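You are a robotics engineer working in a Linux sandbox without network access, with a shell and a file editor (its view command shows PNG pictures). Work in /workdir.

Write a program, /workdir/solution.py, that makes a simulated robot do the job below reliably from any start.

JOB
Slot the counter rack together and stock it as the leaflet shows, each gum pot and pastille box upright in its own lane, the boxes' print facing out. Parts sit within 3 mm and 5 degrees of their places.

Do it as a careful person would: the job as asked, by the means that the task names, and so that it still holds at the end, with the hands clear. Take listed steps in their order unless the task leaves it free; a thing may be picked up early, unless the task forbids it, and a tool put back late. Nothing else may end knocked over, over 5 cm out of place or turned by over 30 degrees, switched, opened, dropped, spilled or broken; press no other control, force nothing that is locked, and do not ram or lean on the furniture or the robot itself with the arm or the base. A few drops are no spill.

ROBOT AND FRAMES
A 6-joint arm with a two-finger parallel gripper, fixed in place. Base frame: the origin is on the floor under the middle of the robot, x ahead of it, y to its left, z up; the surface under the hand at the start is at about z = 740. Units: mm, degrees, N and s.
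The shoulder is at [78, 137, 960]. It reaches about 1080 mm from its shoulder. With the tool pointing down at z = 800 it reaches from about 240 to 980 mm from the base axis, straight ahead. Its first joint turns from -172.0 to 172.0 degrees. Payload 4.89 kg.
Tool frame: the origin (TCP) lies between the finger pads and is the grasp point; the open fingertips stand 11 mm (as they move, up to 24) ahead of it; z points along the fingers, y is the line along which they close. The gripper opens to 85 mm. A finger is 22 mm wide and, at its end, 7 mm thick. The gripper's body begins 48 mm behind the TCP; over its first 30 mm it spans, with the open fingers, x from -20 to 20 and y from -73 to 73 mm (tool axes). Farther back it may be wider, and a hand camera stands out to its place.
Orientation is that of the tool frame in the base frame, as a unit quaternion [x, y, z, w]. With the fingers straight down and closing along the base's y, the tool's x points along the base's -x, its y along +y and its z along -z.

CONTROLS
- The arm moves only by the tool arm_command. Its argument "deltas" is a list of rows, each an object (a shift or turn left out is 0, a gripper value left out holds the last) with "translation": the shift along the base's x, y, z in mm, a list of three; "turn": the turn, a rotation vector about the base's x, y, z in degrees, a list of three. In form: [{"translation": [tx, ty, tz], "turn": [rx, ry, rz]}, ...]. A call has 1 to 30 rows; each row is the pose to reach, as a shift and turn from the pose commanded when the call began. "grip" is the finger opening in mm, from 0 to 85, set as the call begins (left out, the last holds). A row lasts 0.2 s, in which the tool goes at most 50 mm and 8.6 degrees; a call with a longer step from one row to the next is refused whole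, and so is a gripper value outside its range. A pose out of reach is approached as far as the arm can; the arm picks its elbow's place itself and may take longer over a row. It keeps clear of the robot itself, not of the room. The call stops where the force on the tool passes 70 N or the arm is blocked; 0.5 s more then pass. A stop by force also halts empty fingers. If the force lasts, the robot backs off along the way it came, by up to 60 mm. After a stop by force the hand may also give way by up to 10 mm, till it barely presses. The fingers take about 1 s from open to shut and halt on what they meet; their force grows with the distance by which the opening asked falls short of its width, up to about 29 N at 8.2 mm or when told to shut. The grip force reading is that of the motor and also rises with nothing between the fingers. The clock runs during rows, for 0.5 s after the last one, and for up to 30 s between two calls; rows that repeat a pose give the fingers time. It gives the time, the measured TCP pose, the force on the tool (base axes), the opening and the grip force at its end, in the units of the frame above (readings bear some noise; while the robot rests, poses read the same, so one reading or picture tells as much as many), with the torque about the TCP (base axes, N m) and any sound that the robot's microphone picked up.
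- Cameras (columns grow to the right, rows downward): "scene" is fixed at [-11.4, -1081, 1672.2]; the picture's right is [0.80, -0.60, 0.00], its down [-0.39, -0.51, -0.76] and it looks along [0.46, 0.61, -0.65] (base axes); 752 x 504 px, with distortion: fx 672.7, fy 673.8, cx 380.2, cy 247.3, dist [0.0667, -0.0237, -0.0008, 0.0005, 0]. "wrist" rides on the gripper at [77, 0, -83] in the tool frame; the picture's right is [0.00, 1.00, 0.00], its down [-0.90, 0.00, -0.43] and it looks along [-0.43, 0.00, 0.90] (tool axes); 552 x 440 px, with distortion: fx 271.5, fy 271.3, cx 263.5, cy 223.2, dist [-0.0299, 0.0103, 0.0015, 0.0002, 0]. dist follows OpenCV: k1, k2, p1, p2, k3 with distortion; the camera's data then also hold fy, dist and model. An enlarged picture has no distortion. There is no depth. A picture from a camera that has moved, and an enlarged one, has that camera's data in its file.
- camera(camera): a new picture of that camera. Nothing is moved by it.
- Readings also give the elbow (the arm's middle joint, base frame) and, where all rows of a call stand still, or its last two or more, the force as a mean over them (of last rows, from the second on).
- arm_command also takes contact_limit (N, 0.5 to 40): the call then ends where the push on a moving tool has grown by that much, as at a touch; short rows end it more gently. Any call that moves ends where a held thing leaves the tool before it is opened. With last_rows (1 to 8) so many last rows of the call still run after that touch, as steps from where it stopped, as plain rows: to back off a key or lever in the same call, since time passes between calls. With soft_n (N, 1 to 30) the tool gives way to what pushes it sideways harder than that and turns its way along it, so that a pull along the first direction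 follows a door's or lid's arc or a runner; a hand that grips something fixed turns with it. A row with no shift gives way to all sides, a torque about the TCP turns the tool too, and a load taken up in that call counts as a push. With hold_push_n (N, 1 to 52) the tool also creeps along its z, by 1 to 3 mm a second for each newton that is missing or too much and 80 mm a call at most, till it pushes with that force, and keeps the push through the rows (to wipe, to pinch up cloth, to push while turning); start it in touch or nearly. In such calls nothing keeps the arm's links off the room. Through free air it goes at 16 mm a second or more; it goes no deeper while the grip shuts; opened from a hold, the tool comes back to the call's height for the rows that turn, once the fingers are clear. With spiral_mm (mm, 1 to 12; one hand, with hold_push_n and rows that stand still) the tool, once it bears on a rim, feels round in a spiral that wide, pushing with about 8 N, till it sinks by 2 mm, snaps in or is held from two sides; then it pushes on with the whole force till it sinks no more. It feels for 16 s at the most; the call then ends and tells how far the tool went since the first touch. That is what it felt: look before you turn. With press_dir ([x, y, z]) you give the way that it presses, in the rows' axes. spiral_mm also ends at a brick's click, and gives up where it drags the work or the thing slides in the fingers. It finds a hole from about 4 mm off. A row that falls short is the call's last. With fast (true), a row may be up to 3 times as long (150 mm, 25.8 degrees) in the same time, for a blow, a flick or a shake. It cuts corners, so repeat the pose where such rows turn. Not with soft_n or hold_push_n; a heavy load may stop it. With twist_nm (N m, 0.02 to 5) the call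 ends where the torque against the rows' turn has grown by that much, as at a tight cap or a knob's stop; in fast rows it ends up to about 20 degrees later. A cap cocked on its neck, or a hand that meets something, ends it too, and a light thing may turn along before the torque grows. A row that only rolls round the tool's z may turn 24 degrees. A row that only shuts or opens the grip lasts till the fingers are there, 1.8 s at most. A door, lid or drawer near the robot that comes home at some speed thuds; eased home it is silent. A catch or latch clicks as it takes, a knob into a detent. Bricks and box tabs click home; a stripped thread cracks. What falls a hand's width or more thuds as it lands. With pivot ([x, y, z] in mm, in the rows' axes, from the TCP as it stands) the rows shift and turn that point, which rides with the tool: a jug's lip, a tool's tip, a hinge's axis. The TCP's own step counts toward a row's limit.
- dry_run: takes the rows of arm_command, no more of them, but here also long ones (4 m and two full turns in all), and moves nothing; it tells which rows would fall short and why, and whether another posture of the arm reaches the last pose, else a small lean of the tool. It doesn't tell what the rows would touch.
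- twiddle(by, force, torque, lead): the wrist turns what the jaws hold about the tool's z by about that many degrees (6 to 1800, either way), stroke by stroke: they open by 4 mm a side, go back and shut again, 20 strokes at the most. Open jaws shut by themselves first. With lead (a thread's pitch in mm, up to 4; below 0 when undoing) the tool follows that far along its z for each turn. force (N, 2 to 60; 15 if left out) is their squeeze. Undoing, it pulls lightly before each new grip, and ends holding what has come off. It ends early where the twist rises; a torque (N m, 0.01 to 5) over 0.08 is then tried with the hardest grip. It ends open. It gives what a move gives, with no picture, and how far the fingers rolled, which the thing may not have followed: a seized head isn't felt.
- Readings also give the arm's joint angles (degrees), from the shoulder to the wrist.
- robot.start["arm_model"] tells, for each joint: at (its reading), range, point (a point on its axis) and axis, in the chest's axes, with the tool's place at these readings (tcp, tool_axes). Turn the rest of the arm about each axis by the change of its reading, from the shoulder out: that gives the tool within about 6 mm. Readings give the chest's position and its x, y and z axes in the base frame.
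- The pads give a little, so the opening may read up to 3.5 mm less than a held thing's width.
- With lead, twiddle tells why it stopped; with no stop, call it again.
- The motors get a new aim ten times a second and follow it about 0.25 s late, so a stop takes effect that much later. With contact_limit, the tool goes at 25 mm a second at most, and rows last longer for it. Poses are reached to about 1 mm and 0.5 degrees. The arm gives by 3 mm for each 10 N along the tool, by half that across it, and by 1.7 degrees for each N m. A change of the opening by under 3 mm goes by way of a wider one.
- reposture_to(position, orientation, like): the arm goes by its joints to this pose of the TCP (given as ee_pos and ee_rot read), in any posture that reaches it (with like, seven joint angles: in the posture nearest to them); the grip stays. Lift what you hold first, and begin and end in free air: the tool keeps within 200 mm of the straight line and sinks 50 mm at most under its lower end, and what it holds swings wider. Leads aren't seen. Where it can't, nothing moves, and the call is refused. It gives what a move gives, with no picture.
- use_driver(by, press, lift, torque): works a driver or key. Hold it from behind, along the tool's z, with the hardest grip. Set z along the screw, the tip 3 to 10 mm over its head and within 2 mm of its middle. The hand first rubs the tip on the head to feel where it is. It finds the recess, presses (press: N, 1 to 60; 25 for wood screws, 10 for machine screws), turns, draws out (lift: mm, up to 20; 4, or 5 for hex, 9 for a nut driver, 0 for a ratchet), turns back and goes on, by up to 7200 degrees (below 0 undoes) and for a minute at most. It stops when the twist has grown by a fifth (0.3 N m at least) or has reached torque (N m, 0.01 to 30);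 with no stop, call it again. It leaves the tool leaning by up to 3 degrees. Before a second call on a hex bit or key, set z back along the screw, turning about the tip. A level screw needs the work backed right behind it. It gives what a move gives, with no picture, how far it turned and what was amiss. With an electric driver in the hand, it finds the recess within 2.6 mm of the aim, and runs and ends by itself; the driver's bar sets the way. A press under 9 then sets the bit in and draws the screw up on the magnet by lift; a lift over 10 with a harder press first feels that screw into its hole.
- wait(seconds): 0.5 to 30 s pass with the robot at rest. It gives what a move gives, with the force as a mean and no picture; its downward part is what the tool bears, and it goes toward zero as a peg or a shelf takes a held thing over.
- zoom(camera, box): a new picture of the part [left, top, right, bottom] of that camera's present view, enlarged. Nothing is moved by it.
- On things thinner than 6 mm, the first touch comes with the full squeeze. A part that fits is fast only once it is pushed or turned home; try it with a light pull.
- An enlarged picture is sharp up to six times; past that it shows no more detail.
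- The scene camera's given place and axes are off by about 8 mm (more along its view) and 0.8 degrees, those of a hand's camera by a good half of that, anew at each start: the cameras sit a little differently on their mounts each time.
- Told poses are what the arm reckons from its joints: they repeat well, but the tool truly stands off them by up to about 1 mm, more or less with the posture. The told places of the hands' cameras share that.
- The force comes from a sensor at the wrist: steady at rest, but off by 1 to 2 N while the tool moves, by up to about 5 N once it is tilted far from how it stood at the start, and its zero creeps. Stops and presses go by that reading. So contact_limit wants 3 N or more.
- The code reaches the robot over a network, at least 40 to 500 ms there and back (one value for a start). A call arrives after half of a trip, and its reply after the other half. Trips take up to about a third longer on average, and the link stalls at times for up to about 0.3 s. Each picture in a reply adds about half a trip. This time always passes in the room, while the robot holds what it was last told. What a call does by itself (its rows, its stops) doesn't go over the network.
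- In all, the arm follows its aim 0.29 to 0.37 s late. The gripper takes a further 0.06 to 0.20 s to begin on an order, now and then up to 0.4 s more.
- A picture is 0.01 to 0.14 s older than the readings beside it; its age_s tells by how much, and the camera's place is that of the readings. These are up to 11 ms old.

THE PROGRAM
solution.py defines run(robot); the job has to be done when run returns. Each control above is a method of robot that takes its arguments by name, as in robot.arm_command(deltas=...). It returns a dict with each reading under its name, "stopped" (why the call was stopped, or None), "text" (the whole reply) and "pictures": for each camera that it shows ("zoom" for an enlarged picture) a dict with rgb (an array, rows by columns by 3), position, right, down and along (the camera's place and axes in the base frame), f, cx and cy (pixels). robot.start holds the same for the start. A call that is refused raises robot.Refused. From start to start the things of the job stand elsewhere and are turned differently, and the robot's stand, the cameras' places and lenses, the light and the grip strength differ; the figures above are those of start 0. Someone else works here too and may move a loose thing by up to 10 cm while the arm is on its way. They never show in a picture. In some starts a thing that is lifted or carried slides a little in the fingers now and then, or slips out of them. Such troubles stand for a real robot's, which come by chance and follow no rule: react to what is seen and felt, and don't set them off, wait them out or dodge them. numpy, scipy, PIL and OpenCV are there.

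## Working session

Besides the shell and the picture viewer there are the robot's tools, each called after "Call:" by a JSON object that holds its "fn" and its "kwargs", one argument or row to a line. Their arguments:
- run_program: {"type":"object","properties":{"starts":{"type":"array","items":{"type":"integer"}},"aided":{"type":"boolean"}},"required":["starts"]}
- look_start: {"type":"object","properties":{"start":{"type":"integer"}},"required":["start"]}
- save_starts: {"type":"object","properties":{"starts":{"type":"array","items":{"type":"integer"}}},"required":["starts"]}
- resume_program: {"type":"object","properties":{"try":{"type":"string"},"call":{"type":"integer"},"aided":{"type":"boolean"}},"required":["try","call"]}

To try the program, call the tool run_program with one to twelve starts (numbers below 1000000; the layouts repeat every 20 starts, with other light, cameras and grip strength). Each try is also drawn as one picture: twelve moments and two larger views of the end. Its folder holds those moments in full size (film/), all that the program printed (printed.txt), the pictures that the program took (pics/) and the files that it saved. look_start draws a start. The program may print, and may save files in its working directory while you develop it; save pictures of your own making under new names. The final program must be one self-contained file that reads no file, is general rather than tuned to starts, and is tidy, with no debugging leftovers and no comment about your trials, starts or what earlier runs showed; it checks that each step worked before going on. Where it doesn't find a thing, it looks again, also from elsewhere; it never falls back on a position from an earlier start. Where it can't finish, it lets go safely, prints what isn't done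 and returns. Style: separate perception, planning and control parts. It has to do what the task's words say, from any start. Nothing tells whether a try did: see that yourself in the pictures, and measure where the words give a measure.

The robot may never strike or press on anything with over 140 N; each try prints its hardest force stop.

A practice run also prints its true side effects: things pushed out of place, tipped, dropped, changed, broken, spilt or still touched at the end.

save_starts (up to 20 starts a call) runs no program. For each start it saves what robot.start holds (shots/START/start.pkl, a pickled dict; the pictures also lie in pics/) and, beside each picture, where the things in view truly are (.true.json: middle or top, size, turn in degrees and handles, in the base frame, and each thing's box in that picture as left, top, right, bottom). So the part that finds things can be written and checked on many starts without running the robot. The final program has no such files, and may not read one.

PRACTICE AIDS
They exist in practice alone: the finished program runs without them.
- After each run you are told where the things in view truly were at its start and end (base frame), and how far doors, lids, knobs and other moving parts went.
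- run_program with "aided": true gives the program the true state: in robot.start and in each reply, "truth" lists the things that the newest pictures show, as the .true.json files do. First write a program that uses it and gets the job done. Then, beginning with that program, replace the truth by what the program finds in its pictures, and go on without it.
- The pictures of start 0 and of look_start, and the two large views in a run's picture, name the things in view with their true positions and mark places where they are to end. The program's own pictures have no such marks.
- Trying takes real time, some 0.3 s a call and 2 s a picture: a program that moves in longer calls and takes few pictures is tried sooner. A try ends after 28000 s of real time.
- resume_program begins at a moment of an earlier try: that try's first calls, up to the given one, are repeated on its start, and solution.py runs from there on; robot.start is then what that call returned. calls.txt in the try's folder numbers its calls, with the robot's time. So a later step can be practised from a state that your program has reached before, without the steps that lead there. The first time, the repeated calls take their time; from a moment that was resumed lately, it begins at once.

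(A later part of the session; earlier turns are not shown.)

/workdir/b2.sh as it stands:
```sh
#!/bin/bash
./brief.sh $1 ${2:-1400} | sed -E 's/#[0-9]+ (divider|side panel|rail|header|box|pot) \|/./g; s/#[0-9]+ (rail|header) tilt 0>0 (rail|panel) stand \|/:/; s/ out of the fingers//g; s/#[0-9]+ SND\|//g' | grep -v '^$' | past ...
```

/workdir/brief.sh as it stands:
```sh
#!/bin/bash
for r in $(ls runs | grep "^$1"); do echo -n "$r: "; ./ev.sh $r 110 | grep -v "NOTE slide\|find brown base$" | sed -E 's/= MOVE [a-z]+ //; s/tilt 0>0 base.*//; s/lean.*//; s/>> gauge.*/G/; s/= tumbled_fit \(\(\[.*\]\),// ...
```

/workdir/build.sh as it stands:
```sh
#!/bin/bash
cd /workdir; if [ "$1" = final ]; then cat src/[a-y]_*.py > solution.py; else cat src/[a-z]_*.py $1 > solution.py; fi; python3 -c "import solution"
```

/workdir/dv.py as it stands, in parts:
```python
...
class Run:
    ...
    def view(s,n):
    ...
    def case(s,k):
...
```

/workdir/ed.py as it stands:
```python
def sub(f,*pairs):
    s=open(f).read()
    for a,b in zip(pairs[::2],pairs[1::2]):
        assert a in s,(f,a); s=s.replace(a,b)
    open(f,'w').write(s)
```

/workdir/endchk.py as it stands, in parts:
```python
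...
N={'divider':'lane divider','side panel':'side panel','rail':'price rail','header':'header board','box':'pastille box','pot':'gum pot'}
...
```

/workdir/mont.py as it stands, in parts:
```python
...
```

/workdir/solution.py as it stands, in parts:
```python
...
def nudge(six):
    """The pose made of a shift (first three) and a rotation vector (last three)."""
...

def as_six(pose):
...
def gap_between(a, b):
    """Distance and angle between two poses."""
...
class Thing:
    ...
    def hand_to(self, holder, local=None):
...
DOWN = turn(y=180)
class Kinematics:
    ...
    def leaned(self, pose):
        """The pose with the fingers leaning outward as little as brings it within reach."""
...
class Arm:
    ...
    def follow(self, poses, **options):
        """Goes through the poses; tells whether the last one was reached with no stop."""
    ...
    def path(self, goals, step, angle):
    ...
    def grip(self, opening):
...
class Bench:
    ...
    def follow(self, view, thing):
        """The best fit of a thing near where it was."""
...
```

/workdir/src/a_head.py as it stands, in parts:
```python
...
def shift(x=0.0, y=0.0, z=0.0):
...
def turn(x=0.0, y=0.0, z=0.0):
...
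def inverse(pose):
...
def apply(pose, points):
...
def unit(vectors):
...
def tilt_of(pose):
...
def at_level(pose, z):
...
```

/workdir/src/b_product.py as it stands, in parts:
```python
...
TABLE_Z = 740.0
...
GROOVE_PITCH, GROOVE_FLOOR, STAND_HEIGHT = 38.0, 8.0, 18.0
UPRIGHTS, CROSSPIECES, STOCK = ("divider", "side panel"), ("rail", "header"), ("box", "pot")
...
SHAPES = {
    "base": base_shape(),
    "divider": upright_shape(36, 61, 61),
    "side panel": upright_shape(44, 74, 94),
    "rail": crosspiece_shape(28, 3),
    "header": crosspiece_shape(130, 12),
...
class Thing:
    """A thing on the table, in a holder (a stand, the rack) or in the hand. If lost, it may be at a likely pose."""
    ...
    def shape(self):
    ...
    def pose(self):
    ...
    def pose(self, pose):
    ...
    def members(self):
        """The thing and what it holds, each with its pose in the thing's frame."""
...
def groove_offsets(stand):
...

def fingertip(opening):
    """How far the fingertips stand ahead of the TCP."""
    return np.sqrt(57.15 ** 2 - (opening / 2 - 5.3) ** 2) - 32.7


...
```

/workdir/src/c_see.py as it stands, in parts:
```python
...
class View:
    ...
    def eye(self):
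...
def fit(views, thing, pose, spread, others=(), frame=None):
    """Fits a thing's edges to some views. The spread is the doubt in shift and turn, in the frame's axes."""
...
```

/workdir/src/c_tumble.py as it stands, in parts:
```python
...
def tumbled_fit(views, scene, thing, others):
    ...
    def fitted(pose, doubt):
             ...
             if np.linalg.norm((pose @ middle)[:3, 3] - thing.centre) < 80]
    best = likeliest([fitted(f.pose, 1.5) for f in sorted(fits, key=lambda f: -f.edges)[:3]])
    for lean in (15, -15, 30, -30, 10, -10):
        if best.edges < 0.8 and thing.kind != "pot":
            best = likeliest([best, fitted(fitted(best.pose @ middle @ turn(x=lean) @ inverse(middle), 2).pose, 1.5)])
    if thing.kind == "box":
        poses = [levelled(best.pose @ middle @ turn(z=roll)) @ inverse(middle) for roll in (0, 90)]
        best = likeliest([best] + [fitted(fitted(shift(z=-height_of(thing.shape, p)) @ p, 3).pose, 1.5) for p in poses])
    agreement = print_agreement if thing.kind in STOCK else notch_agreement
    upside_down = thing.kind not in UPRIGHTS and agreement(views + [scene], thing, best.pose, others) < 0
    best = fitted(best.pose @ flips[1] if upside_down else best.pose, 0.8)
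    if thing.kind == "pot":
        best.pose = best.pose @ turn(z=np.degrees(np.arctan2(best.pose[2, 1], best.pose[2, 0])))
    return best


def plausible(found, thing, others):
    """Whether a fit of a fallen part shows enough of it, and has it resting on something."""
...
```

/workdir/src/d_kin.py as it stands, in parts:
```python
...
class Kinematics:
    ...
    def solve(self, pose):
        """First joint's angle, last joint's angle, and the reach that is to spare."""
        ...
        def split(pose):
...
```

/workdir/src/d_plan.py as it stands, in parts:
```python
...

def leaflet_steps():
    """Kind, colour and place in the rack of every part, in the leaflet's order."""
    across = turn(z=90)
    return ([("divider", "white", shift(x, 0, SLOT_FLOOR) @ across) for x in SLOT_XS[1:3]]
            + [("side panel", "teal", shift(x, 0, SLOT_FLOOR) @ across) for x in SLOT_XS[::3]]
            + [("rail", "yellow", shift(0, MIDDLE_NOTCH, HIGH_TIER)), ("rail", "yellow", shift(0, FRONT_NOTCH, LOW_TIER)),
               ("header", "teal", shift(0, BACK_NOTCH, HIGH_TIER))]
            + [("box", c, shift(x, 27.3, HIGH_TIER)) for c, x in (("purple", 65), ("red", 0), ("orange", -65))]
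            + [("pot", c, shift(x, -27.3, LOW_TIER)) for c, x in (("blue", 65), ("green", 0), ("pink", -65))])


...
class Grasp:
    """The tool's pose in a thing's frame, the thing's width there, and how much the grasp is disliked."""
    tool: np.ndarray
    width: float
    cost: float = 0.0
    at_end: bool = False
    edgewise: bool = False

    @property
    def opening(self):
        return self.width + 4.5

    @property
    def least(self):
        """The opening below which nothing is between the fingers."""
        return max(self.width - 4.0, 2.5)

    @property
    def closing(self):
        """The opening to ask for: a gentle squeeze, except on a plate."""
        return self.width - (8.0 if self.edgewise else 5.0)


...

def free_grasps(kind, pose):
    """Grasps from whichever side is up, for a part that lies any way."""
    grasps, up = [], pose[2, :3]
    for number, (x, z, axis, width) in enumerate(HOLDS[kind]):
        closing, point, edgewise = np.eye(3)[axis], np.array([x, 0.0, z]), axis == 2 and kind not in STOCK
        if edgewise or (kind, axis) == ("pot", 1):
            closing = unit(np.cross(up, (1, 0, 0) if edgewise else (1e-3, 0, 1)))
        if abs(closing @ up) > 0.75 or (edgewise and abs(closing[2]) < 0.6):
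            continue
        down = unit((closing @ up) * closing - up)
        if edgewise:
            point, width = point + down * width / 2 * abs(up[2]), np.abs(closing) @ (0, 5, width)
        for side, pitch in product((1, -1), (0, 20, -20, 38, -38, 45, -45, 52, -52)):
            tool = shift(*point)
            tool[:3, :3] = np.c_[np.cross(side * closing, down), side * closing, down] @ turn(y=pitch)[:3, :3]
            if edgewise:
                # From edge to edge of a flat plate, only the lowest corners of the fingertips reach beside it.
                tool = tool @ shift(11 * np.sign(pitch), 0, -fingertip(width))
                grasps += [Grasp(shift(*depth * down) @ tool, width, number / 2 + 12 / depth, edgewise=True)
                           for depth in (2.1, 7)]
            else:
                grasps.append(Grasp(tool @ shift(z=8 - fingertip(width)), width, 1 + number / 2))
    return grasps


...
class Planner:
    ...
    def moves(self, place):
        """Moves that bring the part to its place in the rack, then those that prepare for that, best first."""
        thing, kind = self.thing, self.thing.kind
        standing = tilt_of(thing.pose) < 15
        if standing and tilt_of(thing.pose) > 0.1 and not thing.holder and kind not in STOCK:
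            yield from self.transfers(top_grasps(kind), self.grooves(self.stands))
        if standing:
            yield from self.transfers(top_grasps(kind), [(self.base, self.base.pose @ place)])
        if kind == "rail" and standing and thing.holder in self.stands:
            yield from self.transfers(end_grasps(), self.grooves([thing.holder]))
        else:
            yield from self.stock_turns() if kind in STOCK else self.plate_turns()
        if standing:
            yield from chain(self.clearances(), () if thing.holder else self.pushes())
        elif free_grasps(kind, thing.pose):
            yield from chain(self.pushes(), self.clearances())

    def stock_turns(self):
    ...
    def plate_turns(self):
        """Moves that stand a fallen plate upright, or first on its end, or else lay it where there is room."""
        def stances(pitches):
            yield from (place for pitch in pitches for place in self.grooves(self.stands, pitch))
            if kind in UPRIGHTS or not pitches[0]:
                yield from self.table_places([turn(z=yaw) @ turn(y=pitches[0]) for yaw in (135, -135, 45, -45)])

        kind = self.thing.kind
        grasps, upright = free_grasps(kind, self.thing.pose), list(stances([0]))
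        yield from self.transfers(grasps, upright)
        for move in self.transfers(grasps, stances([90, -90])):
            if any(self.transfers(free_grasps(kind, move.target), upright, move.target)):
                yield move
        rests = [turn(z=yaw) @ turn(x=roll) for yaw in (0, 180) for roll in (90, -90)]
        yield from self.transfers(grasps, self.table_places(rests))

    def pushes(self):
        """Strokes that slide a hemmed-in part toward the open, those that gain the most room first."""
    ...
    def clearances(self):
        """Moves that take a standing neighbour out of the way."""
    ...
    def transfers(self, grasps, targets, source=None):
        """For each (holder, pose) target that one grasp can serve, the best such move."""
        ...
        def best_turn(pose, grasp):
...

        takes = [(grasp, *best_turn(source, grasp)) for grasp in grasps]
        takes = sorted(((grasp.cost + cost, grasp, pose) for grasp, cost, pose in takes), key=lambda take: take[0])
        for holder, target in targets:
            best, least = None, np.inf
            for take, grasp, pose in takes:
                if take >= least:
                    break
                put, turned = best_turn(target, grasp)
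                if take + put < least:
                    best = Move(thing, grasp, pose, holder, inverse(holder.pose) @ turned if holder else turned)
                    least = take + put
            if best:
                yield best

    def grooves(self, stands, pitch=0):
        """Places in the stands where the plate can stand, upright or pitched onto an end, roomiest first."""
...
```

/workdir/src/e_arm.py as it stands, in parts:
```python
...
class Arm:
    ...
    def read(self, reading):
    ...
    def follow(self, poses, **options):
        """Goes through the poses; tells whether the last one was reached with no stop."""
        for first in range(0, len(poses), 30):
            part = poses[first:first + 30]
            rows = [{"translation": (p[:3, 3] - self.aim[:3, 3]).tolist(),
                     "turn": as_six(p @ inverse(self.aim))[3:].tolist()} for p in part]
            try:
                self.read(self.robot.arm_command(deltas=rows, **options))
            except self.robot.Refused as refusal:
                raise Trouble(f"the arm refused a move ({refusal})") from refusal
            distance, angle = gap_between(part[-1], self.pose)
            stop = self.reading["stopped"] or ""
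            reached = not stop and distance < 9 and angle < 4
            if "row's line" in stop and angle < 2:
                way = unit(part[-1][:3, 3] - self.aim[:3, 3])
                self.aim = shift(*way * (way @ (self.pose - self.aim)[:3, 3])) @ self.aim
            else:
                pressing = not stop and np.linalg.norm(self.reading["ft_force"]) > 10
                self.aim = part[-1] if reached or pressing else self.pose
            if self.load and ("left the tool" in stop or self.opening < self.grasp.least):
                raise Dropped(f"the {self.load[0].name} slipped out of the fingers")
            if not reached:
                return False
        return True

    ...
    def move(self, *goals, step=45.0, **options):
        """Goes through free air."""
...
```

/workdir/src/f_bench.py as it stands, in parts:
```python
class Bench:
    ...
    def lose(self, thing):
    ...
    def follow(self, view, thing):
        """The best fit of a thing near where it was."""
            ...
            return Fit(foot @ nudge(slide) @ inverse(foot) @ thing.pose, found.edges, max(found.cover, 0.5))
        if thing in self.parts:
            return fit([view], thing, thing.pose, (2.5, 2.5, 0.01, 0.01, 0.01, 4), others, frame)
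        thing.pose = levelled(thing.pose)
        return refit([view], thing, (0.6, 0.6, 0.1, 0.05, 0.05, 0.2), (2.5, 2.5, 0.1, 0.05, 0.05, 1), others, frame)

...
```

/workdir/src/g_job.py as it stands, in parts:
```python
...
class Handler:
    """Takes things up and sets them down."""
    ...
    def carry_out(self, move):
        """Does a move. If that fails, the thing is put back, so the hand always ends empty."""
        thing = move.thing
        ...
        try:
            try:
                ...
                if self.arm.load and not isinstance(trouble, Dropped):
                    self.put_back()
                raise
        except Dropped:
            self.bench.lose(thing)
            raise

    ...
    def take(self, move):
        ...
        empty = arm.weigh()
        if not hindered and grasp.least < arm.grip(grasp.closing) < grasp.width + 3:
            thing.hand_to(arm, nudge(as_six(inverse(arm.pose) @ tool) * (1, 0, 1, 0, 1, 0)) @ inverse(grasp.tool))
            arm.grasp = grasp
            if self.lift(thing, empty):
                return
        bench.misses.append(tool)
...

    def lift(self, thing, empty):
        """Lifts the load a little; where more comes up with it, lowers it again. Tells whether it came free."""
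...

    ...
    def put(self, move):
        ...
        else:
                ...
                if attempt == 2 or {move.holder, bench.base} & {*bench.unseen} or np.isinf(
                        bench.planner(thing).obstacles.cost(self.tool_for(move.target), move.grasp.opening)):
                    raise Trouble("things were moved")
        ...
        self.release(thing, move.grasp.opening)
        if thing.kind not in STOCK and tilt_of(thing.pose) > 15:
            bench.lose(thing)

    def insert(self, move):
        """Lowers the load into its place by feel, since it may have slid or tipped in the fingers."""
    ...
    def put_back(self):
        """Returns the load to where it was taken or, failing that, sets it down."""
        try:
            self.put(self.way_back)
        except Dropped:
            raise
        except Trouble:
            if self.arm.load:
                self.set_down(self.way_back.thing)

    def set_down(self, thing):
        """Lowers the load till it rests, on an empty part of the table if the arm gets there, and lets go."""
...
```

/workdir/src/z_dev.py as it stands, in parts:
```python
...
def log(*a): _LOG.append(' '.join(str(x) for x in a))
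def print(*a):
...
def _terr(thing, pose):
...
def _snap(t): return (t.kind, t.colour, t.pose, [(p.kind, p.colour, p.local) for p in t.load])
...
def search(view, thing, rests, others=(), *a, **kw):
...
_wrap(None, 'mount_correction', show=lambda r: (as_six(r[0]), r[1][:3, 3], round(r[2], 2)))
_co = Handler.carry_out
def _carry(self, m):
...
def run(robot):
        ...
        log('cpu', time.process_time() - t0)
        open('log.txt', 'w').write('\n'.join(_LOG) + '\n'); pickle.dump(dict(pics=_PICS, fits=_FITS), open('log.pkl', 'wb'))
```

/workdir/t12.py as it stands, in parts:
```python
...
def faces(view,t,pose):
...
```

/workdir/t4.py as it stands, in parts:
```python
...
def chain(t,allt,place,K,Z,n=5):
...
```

View /workdir/pics/m.png

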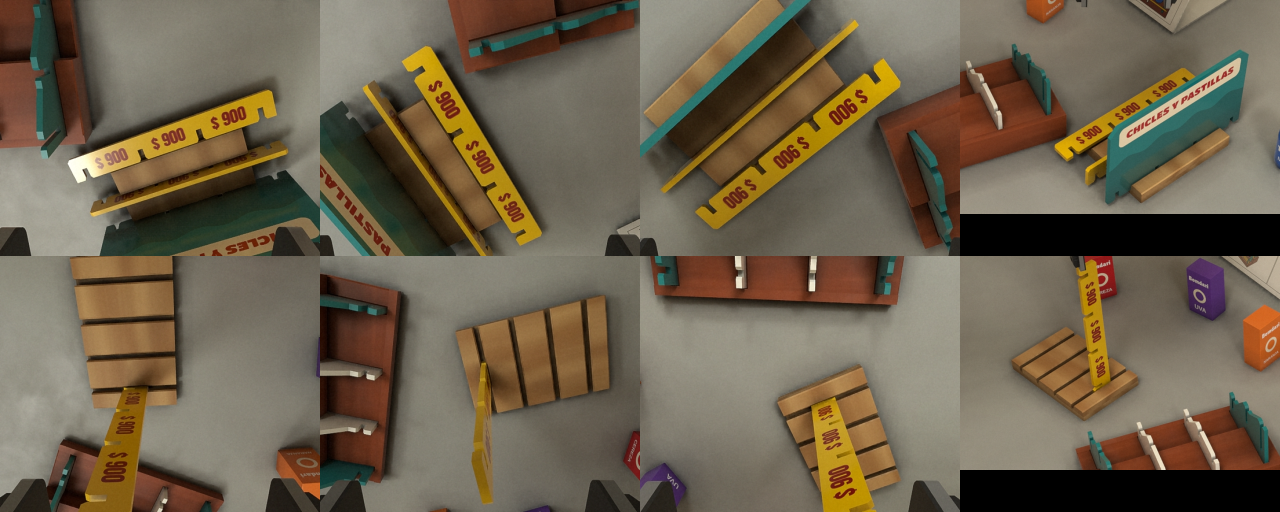

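```bash
cd /workdir && python3 - <<'E'
from ed import sub
sub('src/b_product.py','''def fingertip(opening):''','''def bedded(shape, pose, stand):
    """The pose of a plate on the floor of the groove over which it stands, or None if there is no such groove."""
    local = inverse(stand.pose) @ pose
    x, y, z = min(apply(local, shape.vertices), key=lambda corner: corner[2])
    over = abs(x) < stand.shape.high[0] and np.abs(groove_offsets(stand) - y).min() < 5 and z < STAND_HEIGHT + 8
    return shift(z=GROOVE_FLOOR - z) @ pose if over and abs(local[1, 1]) > 0.98 else None


def fingertip(opening):''')
sub('src/c_tumble.py','''    agreement = print_agreement if''','''    for pose in (bedded(thing.shape, best.pose, t) for t in others if t.kind.endswith("stand")):
        # A groove hides the end of a plate, and its mouth looks like that end.
        if pose is not None and thing.kind not in STOCK and fitted(pose, 0.8).edges > best.edges - 0.12:
            best = fitted(pose, 0.8)
    agreement = print_agreement if''')
sub('src/g_job.py','''        if thing.kind not in STOCK and tilt_of(thing.pose) > 15:
''','''        if max(tilt_of(move.source), tilt_of(move.target)) > 15:
''','''        """Does a move. If that fails, the thing is put back, so the hand always ends empty."""''','''        """Does a move. If that fails, the thing is put back, so the hand ends empty, and has to be looked at anew."""''','''                    self.put_back()
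                raise
''','''                    self.put_back()
                    self.bench.lose(thing)
                raise
''')
sub('src/z_dev.py','''_co = Handler.carry_out''','''_tf = tumbled_fit
def tumbled_fit(views, scene, thing, others):
    s = _snap(thing); f = _tf(views, scene, thing, others); log('  TUMBLE', _terr(thing, f.pose))
    _TUMBLES.append(dict(ns=[v.n for v in views + [scene]], thing=s, likely=list(thing.likely), others=[_snap(t) for t in others], result=f.pose, e=f.edges, c=f.cover, ok=plausible(f, thing, others))); return f
_TUMBLES = []
_co = Handler.carry_out''','fits=_FITS)','fits=_FITS, tumbles=_TUMBLES)')
E
./build.sh; cat > t27.py <<'E'
# studies of real runs, again (others taken from the next logged fit)
from dv import *
import sys,re
from multiprocessing import Pool
from endchk import N
def cases(prefixes):
    for name in sorted(os.listdir('runs')):
        if not name.startswith(tuple(prefixes)): continue
        n=0
        for l in open('runs/%s/log.txt'%name):
            if l[0]=='#': n=int(l.split()[0][1:])
            if l.startswith('>> find'): who=l.split(None,3)[2:]
            if 'tumbled_fit' in l: yield name,n,who[0],who[1].strip(),re.search(r"e\d.\d\d c\d.\d\d",l)[0]
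def one(c):
    name,n,col,kind,was=c; R=Run(name); vs=[R.view(k) for k in (n-5,n-3,n-1,n)]
    k=next(k for k,f in enumerate(R.fits) if f['n']>n and 'spread' in f); _,t0,f,o=R.case(k); o=o+[m for m,_ in t0.members()]
    A=np.zeros((3,3)); b=np.zeros(3)
    for v in vs[:3]:
        d=unit(v.pose[:3,:3]@np.r_[(v.size/2-v.middle)/v.f,1]); M=np.eye(3)-np.outer(d,d); A+=M; b+=M@v.eye
    place=np.linalg.solve(A,b); trs=[x for v in vs for x in v.truth if x['name']==N[kind]]
    me=min((x for x in o if x.name==col+' '+kind),key=lambda x:np.linalg.norm((x.centre-place)[:2])); o=[Thing(x.kind,x.colour,x.pose) for x in o if x is not me]
    t=Thing(kind,col,shift(*(np.r_[place[:2],765]-SHAPES[kind].middle))); g=tumbled_fit(vs[:3],vs[3],t,o); cen=apply(g.pose,t.shape.middle)
    tr=min(trs,key=lambda x:np.linalg.norm(cen-x['centre'])); ag=0 if kind in UPRIGHTS else (print_agreement if kind in STOCK else notch_agreement)(vs,t,g.pose,o)
    return '%s #%d %s %s | e%.2f c%.2f %s err %.1f tilt %d/%d ag %.2f xz %.2f'%(name[-3:],n,kind,was,g.edges,g.cover,'ok' if plausible(g,t,o) else 'NO',np.linalg.norm(cen-tr['centre']),tr['tilt'],tilt_of(g.pose),ag,g.pose[0,2])
if __name__=='__main__': print('\n'.join(Pool(2).map(one,[c for c in cases(sys.argv[1:]) if c[0][-3:]!='156' or c[1]>230],1)))
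E
time python3 t27.py 034 035_start14[47] 035_start144 035_start147 035_start15 036; grep -n "MOVE\|seat_of" runs/036_start166/log.txt | sed -n '17,40p' | cut -c1-170
```

```text
131 #84 side panel e0.72 c0.51 | e0.77 c0.50 ok err 0.6 tilt 0/0 ag 0.00 xz -0.00
131 #278 box e0.93 c0.96 | e0.93 c0.96 ok err 0.5 tilt 0/0 ag 81.01 xz -0.00
131 #387 pot e0.65 c0.96 | e0.66 c0.92 ok err 1.4 tilt 90/90 ag 87.39 xz 0.96
144 #130 rail e0.93 c0.86 | e0.93 c0.84 ok err 1.1 tilt 90/89 ag 5.74 xz 0.48
144 #158 rail e0.82 c0.82 | e0.82 c0.81 ok err 0.5 tilt 90/90 ag 3.73 xz 0.92
147 #162 rail e0.81 c0.85 | e0.81 c0.88 ok err 1.3 tilt 90/91 ag 5.51 xz -0.98
147 #175 pot e0.80 c0.81 | e0.85 c0.84 ok err 2.0 tilt 0/1 ag 142.78 xz -0.02
147 #192 rail e0.87 c0.84 | e0.87 c0.84 ok err 1.6 tilt 90/91 ag 5.82 xz -0.97
147 #220 rail e0.87 c0.81 | e0.87 c0.81 ok err 0.6 tilt 90/90 ag 2.78 xz 0.98
147 #410 pot e0.62 c0.91 | e0.52 c0.92 ok err 0.9 tilt 90/89 ag 159.68 xz -0.94
147 #489 pot e0.82 c0.88 | e0.80 c0.85 ok err 2.4 tilt 0/1 ag 99.96 xz -0.01
150 #241 box e0.95 c0.89 | e0.95 c0.91 ok err 1.3 tilt 90/89 ag 320.40 xz 1.00
155 #297 pot e0.85 c0.83 | e0.84 c0.82 ok err 1.2 tilt 0/1 ag 157.67 xz -0.01
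156 #236 box e0.96 c0.95 | e0.96 c0.95 ok err 0.9 tilt 0/0 ag 249.63 xz 0.00
156 #427 pot e0.59 c0.92 | e0.60 c0.94 ok err 0.7 tilt 90/89 ag 33.39 xz -0.76
157 #329 pot e0.78 c0.95 | e0.80 c0.93 ok err 1.8 tilt 0/0 ag 46.32 xz -0.01
158 #282 pot e0.86 c0.89 | e0.88 c0.90 ok err 1.9 tilt 0/1 ag 163.88 xz -0.02
159 #276 pot e0.85 c0.87 | e0.85 c0.88 ok err 1.1 tilt 0/1 ag 128.53 xz -0.02
148 #302 pot e0.14 c0.35 | e0.27 c0.50 NO err 21.9 tilt 0/18 ag 107.92 xz -0.12
148 #309 pot e0.78 c0.89 | e0.77 c0.88 ok err 1.4 tilt 0/1 ag 198.02 xz -0.03
161 #276 pot e0.86 c0.91 | e0.85 c0.91 ok err 1.5 tilt 0/1 ag 133.74 xz -0.02
162 #313 pot e0.80 c0.84 | e0.81 c0.83 ok err 1.2 tilt 0/1 ag 125.82 xz -0.02
163 #303 pot e0.83 c0.88 | e0.83 c0.88 ok err 2.3 tilt 0/1 ag 116.19 xz -0.01
165 #40 divider e0.94 c0.48 | e0.30 c0.36 NO err 9.9 tilt 0/23 ag 0.00 xz 0.30
165 #113 side panel e0.81 c0.85 | e0.81 c0.85 ok err 1.5 tilt 0/0 ag 0.00 xz -0.01
165 #202 rail e0.82 c0.84 | e0.82 c0.82 ok err 1.8 tilt 90/90 ag 5.15 xz 0.13
165 #229 rail e0.73 c0.78 | e0.84 c0.81 ok err 1.6 tilt 90/89 ag 3.58 xz 1.00
165 #778 rail e0.89 c0.86 | e0.89 c0.86 ok err 1.8 tilt 180/179 ag 3.13 xz 0.01
165 #808 rail e0.87 c0.82 | e0.87 c0.85 ok err 1.4 tilt 90/89 ag 3.98 xz 0.99
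165 #882 rail e0.94 c0.84 | e0.94 c0.84 ok err 1.5 tilt 0/0 ag 3.92 xz -0.00
165 #1033 box e0.38 c0.51 | e0.32 c0.64 NO err 67.4 tilt 0/8 ag 0.07 xz -0.09
165 #1040 box e0.41 c0.64 | e0.47 c0.81 NO err 79.8 tilt 0/86 ag 1.15 xz -0.68
165 #1047 box e0.50 c0.68 | e0.49 c0.68 NO err 93.8 tilt 0/91 ag 23.07 xz -0.40
165 #1057 box e0.96 c0.97 | e0.96 c0.97 ok err 1.7 tilt 0/0 ag 178.26 xz -0.01
171 #297 pot e0.75 c0.89 | e0.77 c0.89 ok err 1.7 tilt 0/2 ag 223.02 xz -0.03
634:    fit227 seat_of blue pot [-3.25  0.67  0.02 -0.01 -0.    0.46] e0.67 c0.92 true-est [ 0.3 -1.  -2.3] yaw 44.0 tilt 0/0.0
635:  = MOVE blue pot tilt 0>0 base lean 0>0 w38 [ 732. -270.  795.] [ 729. -269.  760.]
682:    fit244 seat_of blue pot [-2.01  0.88  0.   -0.01  0.01 -0.11] e0.60 c0.81 true-est [ 0.9  0.  -1.9] yaw 44.5 tilt 0/0.0
683:  = MOVE green pot tilt 0>0 base lean 0>0 w38 [ 464. -599.  775.] [ 720. -333.  760.]
728:    fit259 seat_of green pot [-3.65  1.07  0.01 -0.    0.01  1.51] e0.59 c0.86 true-est [ 0.2 -0.4 -1.8] yaw -29.1 tilt 0/0.0
735:    fit263 seat_of green pot [-3.57  0.99  0.   -0.01  0.01  0.64] e0.65 c0.77 true-est [ 0.1 -0.5 -2.1] yaw -28.2 tilt 0/0.0
736:  = MOVE green pot tilt 0>0 base lean 0>0 w38 [ 723. -333.  795.] [ 720. -333.  760.]
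780:    fit277 seat_of green pot [-1.19  0.77  0.02 -0.    0.01  0.05] e0.63 c0.87 true-est [-0.  -0.7 -1.9] yaw -28.6 tilt 0/0.0
781:  = MOVE pink pot tilt 0>0 base lean 0>0 w38 [ 551. -722.  775.] [ 710. -397.  760.]
824:    fit290 seat_of pink pot [-2.11  1.41  0.03 -0.    0.01  0.68] e0.74 c0.89 true-est [ 0.4 -0.8 -1.9] yaw -1.2 tilt 0/0.0
844:    fit306 seat_of purple box [ 0.01  1.57 -0.    0.   -0.   -0.03] e0.59 c0.59 true-est [ 0.5  0.8 -1.7] yaw 0.5 tilt 0/0.0
845:    fit307 seat_of red box [-0.52  0.83  0.   -0.   -0.01 -0.26] e0.71 c0.82 true-est [ 0.4  0.9 -1.7] yaw -0.3 tilt 0/0.0
846:    fit308 seat_of orange box [-0.6   0.77  0.02 -0.06 -0.    0.03] e1.00 c0.97 true-est [-0.1  0.3 -1.7] yaw 0.4 tilt 0/0.1
847:    fit309 seat_of blue pot [-1.9   0.79  0.01 -0.01  0.   -0.14] e0.63 c0.82 true-est [ 1.   0.2 -1.9] yaw 44.6 tilt 0/0.0
848:    fit310 seat_of green pot [-1.28  0.48  0.01 -0.01  0.01 -1.79] e0.59 c0.85 true-est [ 0.  -0.4 -1.9] yaw -26.8 tilt 0/0.0
849:    fit311 seat_of pink pot [-2.08  1.4   0.02 -0.    0.01  0.54] e0.71 c0.89 true-est [ 0.4 -0.5 -1.9] yaw -1.1 tilt 0/0.0
real	3m12.183s
user	6m17.492s
sys	0m0.954s
```

```bash
cd /workdir; cat > t28.py <<'E'
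from dv import *
import re
from endchk import N
X=[]
for name in sorted(os.listdir('runs')):
    if name[:3] not in('034','035','036') or name=='035_start148': continue
    L=open('runs/%s/log.txt'%name).read(); R=Run(name)
    z0=float(re.search(r'mount_correction.*\), array\(\[.*,(.*)\]\)',L)[1])
    zs=[f['result'][2,3] for f in R.fits if 'spread' in f and f['thing'][0]=='base']
    tz=[float(m) for m in re.findall(r">> press_home\n#\d+ arm \d+ +t [\d.]+ \[[^,]+, [^,]+, ([\d.]+)\]",L)]
    P=list(R.pics.values()); tr=P[-1]['truth']+P[-2]['truth']; b=next(t for t in tr if t['name']=='rack base'); B=shift(*b['centre'][:2],740)@turn(z=b['yaw'])
    y=lambda n:np.mean([apply(inverse(B),t['centre'])[1] for t in tr if t['name']==n])
    y0=(y('side panel')+y('lane divider'))/2
    X.append((int(name[-3:]),z0-740,zs[len(zs)//3]-740,zs[-1]-740,min(tz[:2])-812,y('pastille box')-27.3-y0,y('gum pot')+(27.3 if name[2]=='6' else 27.8)-y0))
X=np.array(X); print(X[np.argsort(X[:,1])][::2]); print(X.mean(0),X.std(0)); print(np.corrcoef(X[:,1:].T))
E
python3 t28.py
```

```text
[[170.    -1.24  -0.78  -1.17   1.5   -0.61   0.79]
 [155.    -1.16  -0.66  -0.69   1.7   -0.3   -0.22]
 [171.    -0.97  -0.63  -0.49   1.4   -0.14  -0.94]
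 [164.    -0.87  -0.33  -0.33   1.6    1.1   -0.06]
 [160.    -0.79  -0.02   0.07   1.9   -0.97  -1.06]
 [147.    -0.73   0.27   0.38   2.3   -0.86  -1.1 ]
 [133.    -0.67  -0.47  -0.18   1.7    0.29  -0.95]
 [163.    -0.67  -0.14  -0.15   1.3   -0.25  -0.58]
 [159.    -0.6    0.12   0.06   1.8   -0.21  -0.87]
 [156.    -0.58  -0.05   0.3    1.8   -0.11  -1.44]
 [162.    -0.55   0.29   0.41   2.2    0.31  -0.34]
 [131.    -0.37  -0.12  -0.04   2.2   -0.4   -1.05]
 [158.    -0.28   0.14   0.27   1.8    0.06  -1.18]
 [150.    -0.23   0.21  -0.34   2.    -0.93  -0.63]
 [166.     0.51   1.88   1.68   2.9    1.27  -1.78]]
[151.62  -0.63  -0.04  -0.07   1.91  -0.14  -0.69] [14.54  0.35  0.48  0.53  0.38  0.58  0.61]
[[ 1.    0.88  0.78  0.66  0.31 -0.57]
 [ 0.88  1.    0.88  0.72  0.31 -0.56]
 [ 0.78  0.88  1.    0.65  0.41 -0.68]
 [ 0.66  0.72  0.65  1.    0.2  -0.38]
 [ 0.31  0.31  0.41  0.2   1.   -0.07]
 [-0.57 -0.56 -0.68 -0.38 -0.07  1.  ]]
```

```bash
cd /workdir && python3 - <<'E'
from ed import sub
sub('src/f_bench.py','''        if thing in self.parts:
            return fit([view], thing, thing.pose, (2.5''','''        if thing in self.parts:
            on_table = tilt_of(thing.pose) < 1 and thing.pose[2, 3] < TABLE_Z + 3
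            pose = at_level(thing.pose, self.base.pose[2, 3]) if on_table else thing.pose
            return fit([view], thing, pose, (2.5''')
import re,os
for r in sorted(os.listdir('runs')):
    if r[:3] not in ('030','034','035','036'): continue
    L=open('runs/%s/log.txt'%r).read().split('\n'); prev=None
    for i,l in enumerate(L):
        if 'left the tool' in l:
            t=next((x for x in L[i:] if 'tumbled_fit' in x),'')
            print(r[-3:],L[i+1][22:40],re.search(r'\[.*?\]',prev)[0],re.search(r'arm \d+',l)[0],re.search(r'\[.*?\]',l)[0],re.search(r'row \d+',l)[0],t[22:60])
        if re.match(r'#\d+ arm',l): prev=l
E
```

```text
131 teal side panel sl [640.6, -65.3, 825.2] arm 22 [640.1, -65.2, 949.9] row 7 ([630.46, -69.75, 748.52]), 0, 'e0.72 
131 red box slipped ou [747.2, 199.5, 835.8] arm 19 [717.4, -31.4, 1021.7] row 15 ([739.16, 146.88, 740.4 ]), 0, 'e0.93 
131 pink pot slipped o [662.5, -695.6, 828.3] arm 21 [714.3, -399.6, 1009.4] row 17 ([ 725.37, -585.21,  761.69]), 91, 'e0
144 yellow rail slippe [823.0, -313.9, 798.5] arm 15 [768.9, -299.3, 941.4] row 11 ([ 775.48, -242.23,  742.48]), 89, 'e0
147 yellow rail slippe [681.8, -427.4, 798.7] arm 20 [513.4, -241.3, 939.8] row 20 ([ 635.19, -291.24,  743.22]), 92, 'e0
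147 blue pot slipped o [472.7, -618.4, 828.5] arm 17 [472.8, -617.7, 1004.4] row 9 ([ 500.3 , -623.07,  759.82]), 89, 'e0
147 green pot slipped  [683.4, -221.4, 829.1] arm 14 [681.9, -221.6, 1005.0] row 9 ([ 673.43, -215.38,  741.34]), 2, 'e0.
150 red box slipped ou [913.3, -137.3, 835.3] arm 19 [890.5, -194.8, 1019.5] row 13 ([ 937.52, -137.22,  756.66]), 90, 'e0
156 pink pot slipped o [609.6, -544.8, 828.8] arm 20 [603.0, -516.3, 1009.4] row 11 ([ 605.16, -545.02,  760.16]), 89, 'e0
165 white divider slip [635.6, 56.8, 827.4] arm 23 [634.8, 56.6, 947.6] row 7 ([630.14,  56.27, 748.03]), 1, 'e0.94 
165 teal side panel sl [639.4, 18.8, 824.8] arm 23 [640.2, 18.6, 961.8] row 8 ([629.78,  18.08, 747.64]), 0, 'e0.81 
165 yellow rail slippe [757.6, -335.9, 798.5] arm 13 [723.8, -296.8, 940.5] row 10 ([ 756.89, -337.23,  760.62]), 91, 'e0
165 orange box slipped [840.7, -89.8, 835.5] arm 14 [674.9, -205.2, 1019.2] row 14 ([ 629.62, -184.61,  833.05]), 155, 'e
```

```bash
cd /workdir && cp -r src src_bak_036 && python3 - <<'E'
from ed import sub
sub('src/d_plan.py','''}


def leaflet_steps''','''}
# Where a plate can be taken by an edge that juts out: x and z in its frame, and the way that the edge faces.
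LIPS = {
    "divider": [(28, 61, 0), (-25.5, 48.5, -42), (65, 45, 90), (65, 18, 90), (-65, 18, -90)]
    + [(x, 0, 180) for x in (0, -45, 45)],
    "side panel": [(27.5, 84, -34), (-25.5, 59, -47), (65, 45, 90), (65, 18, 90), (65, 78, 90), (-65, 22, -90)]
    + [(x, 0, 180) for x in (0, -45, 45)],
    "rail": [(112, 14, 90), (-112, 14, -90)],
    "header": [(x, 130, 0) for x in (0, -45, 45, -85, 85)]
    + [(112 * side, z, 90 * side) for z in (65, 40, 90, 15, 105) for side in (1, -1)]
    + [(x, 0, 180) for x in (0, -65, 65)],
}


def leaflet_steps''','''    """The tool's pose in a thing's frame, the thing's width there, and how much the grasp is disliked."""
''','''    """The tool's pose in a thing's frame, the thing's width there, and how much the grasp is disliked.

    A grasp that meets a plate askew turns into another one as the plate lines up with the fingers.
    """
''','''    edgewise: bool = False

''','''    edgewise: bool = False
    lined_up: "Grasp" = None

    @property
    def held(self):
        return self.lined_up or self

''','''def free_grasps(kind, pose):
    """Grasps from whichever side is up, for a part that lies any way."""
    grasps, up = [], pose[2, :3]
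''','''def lip_grasps(kind, pose):
    """Grasps from above with one finger under a raised edge, for a plate that lies too flat to be met squarely."""
    upper, depth = np.sign(pose[2, 1]), 10.0
    for (x, z, facing), skew, yaw in product(LIPS.get(kind, ()), (15, 28, 38, 46), (0, 180)):
        edge, hand = shift(x, 0, z) @ turn(y=facing), turn(z=yaw) @ DOWN
        if abs(pose[2, 1]) > 0.6 and (pose @ edge)[2, 3] > TABLE_Z + 12:
            width = (5 + depth * np.sin(np.radians(skew))) / np.cos(np.radians(skew))
            askew = edge @ shift(0, -2.5 * upper) @ turn(x=-upper * skew) @ shift(0, upper * width / 2)
            cost = 5 + skew / 20 + abs(apply(inverse(edge), SHAPES[kind].middle)[0]) / 25
            yield Grasp(askew @ hand @ shift(z=depth - fingertip(width)), width, cost,
                        lined_up=Grasp(edge @ hand @ shift(z=depth + skew / 20 - fingertip(5)), 5.0))


def free_grasps(kind, pose):
    """Grasps from whichever side is up, for a part that lies any way."""
    grasps, up = list(lip_grasps(kind, pose)), pose[2, :3]
''','''            yield from chain(self.pushes(), self.clearances())
''','''            ways = self.pushes(), self.clearances()
            # A push may lay the header board flat on the table, where it cannot be gripped.
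            yield from chain(*reversed(ways) if kind == "header" else ways)
''','''        for move in self.transfers(grasps, stances([90, -90])):
            if any(self.transfers(free_grasps(kind, move.target), upright, move.target)):
                yield move
''','''        for move in self.transfers(grasps, stances([90, -90])):
            if any(self.transfers(free_grasps(kind, move.target), upright, move.target)):
                yield move
        if tilt_of(self.thing.pose) < 165:
            yield from self.transfers(grasps, self.grooves(self.stands, 200.3 if kind == "side panel" else 180))
''','''or first on its end, or else lay it''','''or first on its end or its top, or else lay it''','put, turned = best_turn(target, grasp)','put, turned = best_turn(target, grasp.held)')
sub('src/g_job.py','''        if not hindered and grasp.least < arm.grip(grasp.closing) < grasp.width + 3:
            thing.hand_to(arm, nudge(as_six(inverse(arm.pose) @ tool) * (1, 0, 1, 0, 1, 0)) @ inverse(grasp.tool))
            arm.grasp = grasp
            if self.lift(thing, empty):
''','''        if not hindered and grasp.held.least < arm.grip(grasp.held.closing) < grasp.width + 3:
            thing.hand_to(arm, nudge(as_six(inverse(arm.pose) @ tool) * (1, 0, 1, 0, 1, 0)) @ inverse(grasp.held.tool))
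            arm.grasp = grasp.held
            if (not grasp.lined_up or self.tip_up(move)) and self.lift(thing, empty):
''','''    def lift(self, thing, empty):''','''    def tip_up(self, move):
        """Raises a plate that is held askew about its far edge, till it hangs; tells whether nothing hindered that."""
        arm, held = self.arm, move.grasp.held.tool
        length = apply(inverse(held), move.thing.shape.vertices)[:, 2].max()
        hinge, skew = move.source @ held @ shift(z=length), as_six(inverse(held) @ move.grasp.tool)
        angle = np.degrees(np.arctan2(hinge[2, 1], -hinge[2, 2]))
        arc = [shift(z=10 * s) @ hinge @ turn(x=s * angle) @ shift(z=-length) @ nudge((1 - s) * skew)
               for s in np.linspace(0, 1, 25)]
        arc = [arm.kinematics.leaned(pose) for pose in arc]
        if arm.follow(arc[1:], contact_limit=12):
            return True
        arm.follow(arc[np.argmin([gap_between(pose, arm.pose)[0] for pose in arc])::-1], contact_limit=12)
        return False

    def lift(self, thing, empty):''','move.grasp.opening','move.grasp.held.opening','''        try:
            self.put(self.way_back)
        except Dropped:
            raise
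        except Trouble:
            if self.arm.load:
                self.set_down(self.way_back.thing)
''','''        move = self.way_back
        try:
            if not move.grasp.lined_up:
                self.put(move)
        except Trouble as trouble:
            if isinstance(trouble, Dropped):
                raise
        if self.arm.load:
            self.set_down(move.thing)
''')
E
./build.sh; sed -n 1,40p t4.py | grep -n "def chain" -A16; python3 - <<'E'
import sys; sys.path.insert(0,'/workdir')
from solution import *
print(np.sort(apply(turn(y=200.3),SHAPES['side panel'].vertices)[:,2])[:8:2])
E
timeout 560 python3 t15.py 6 13 14 16 17 18 19 21 23 26 27 28 29 31 33 2>&1 | cut -c1-170
```

```text
13:def chain(t,allt,place,K,Z,n=5):
14-    out=[]
15-    for _ in range(n):
16-        m=next(Planner(t,[x for x in allt if x is not t],K,Z).moves(place),None)
17-        if not m: out.append(t.kind[0]+'--'); break
18-        if isinstance(m,Push): out.append('PUSH%s'%m.way[:2].round()); t.pose=shift(*m.way)@t.pose; continue
19-        out.append(desc(m)); m.thing.hand_to(m.holder); m.thing.pose=m.target
20-        if m.holder and m.holder.kind=='base': break
21-    return out
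22-def one(k):
23-    K,T,parts,allt=world(k); base=T['base']; out=[]; t0=time.time(); Z=Zone(np.concatenate([t.corners for t in allt]),K.shoulder)
24-    for kind,c,place in leaflet_steps():
25-        t=next(t for t in parts if (t.kind,t.colour)==(kind,c) and t.holder is not base)
26-        out+=chain(t,allt,place,K,Z,3); t.hand_to(base,place)
27-    return f'{k} {time.time()-t0:.0f}s '+' '.join(out).replace('0/0','')
28-if __name__=='__main__': print('\n'.join(Pool(2).map(one,range(20))))
6 t41 d3/38>P0w14 d0/0 1s
13 t68 PUSH[191.  19.] d22/46>P0w17 d0/0 4s
14 t104 r45/34>P90w28 r52/38>R0w5 r0/0 3s
16 t90 r45/45>R90w28 r52/38>R0w5 r0/0 3s
17 t64 b0/0>T0w46 b0/0>T0w46 s31/62>P0w17 s0/0 7s
18 t77 h31/46>R0w17 h0/0 1s
19 t78 d37/46>P90w17 d52/38>T0w5 d0/0 4s
21 t92 s38/47>P90w44 s45/45>P0w5 s0/0 6s
23 t41 PUSH[-152.   -3.] d3/38>P0w14 d0/0 3s
26 t102 h45/46>P90w17 h45/45>P0w5 h0/0 2s
27 t90 d45/45>P90w36 d38/52>P0w5 d0/0 3s
28 t90 r52/38>P90w28 r52/38>R0w5 r0/0 4s
29 t96 s45/47>P90w44 s45/45>P0w5 s0/0 3s
31 t61 d50/46>P90w17 d38/52>P0w5 d0/0 4s
33 t103 h46/46>P90w17 h45/45>R0w5 h0/0 2sTraceback (most recent call last):
  File "<stdin>", line 3, in <module>
  File "/workdir/solution.py", line 2102, in print
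    if a[0] not in ('short', 'TROUBLE'): builtins.print('#%d' % _S['n'], *a)
       ^^^^^^^^^^^^^^^^^^^^^^^^^^^^^^^^
ValueError: The truth value of an array with more than one element is ambiguous. Use a.any() or a.all()
```

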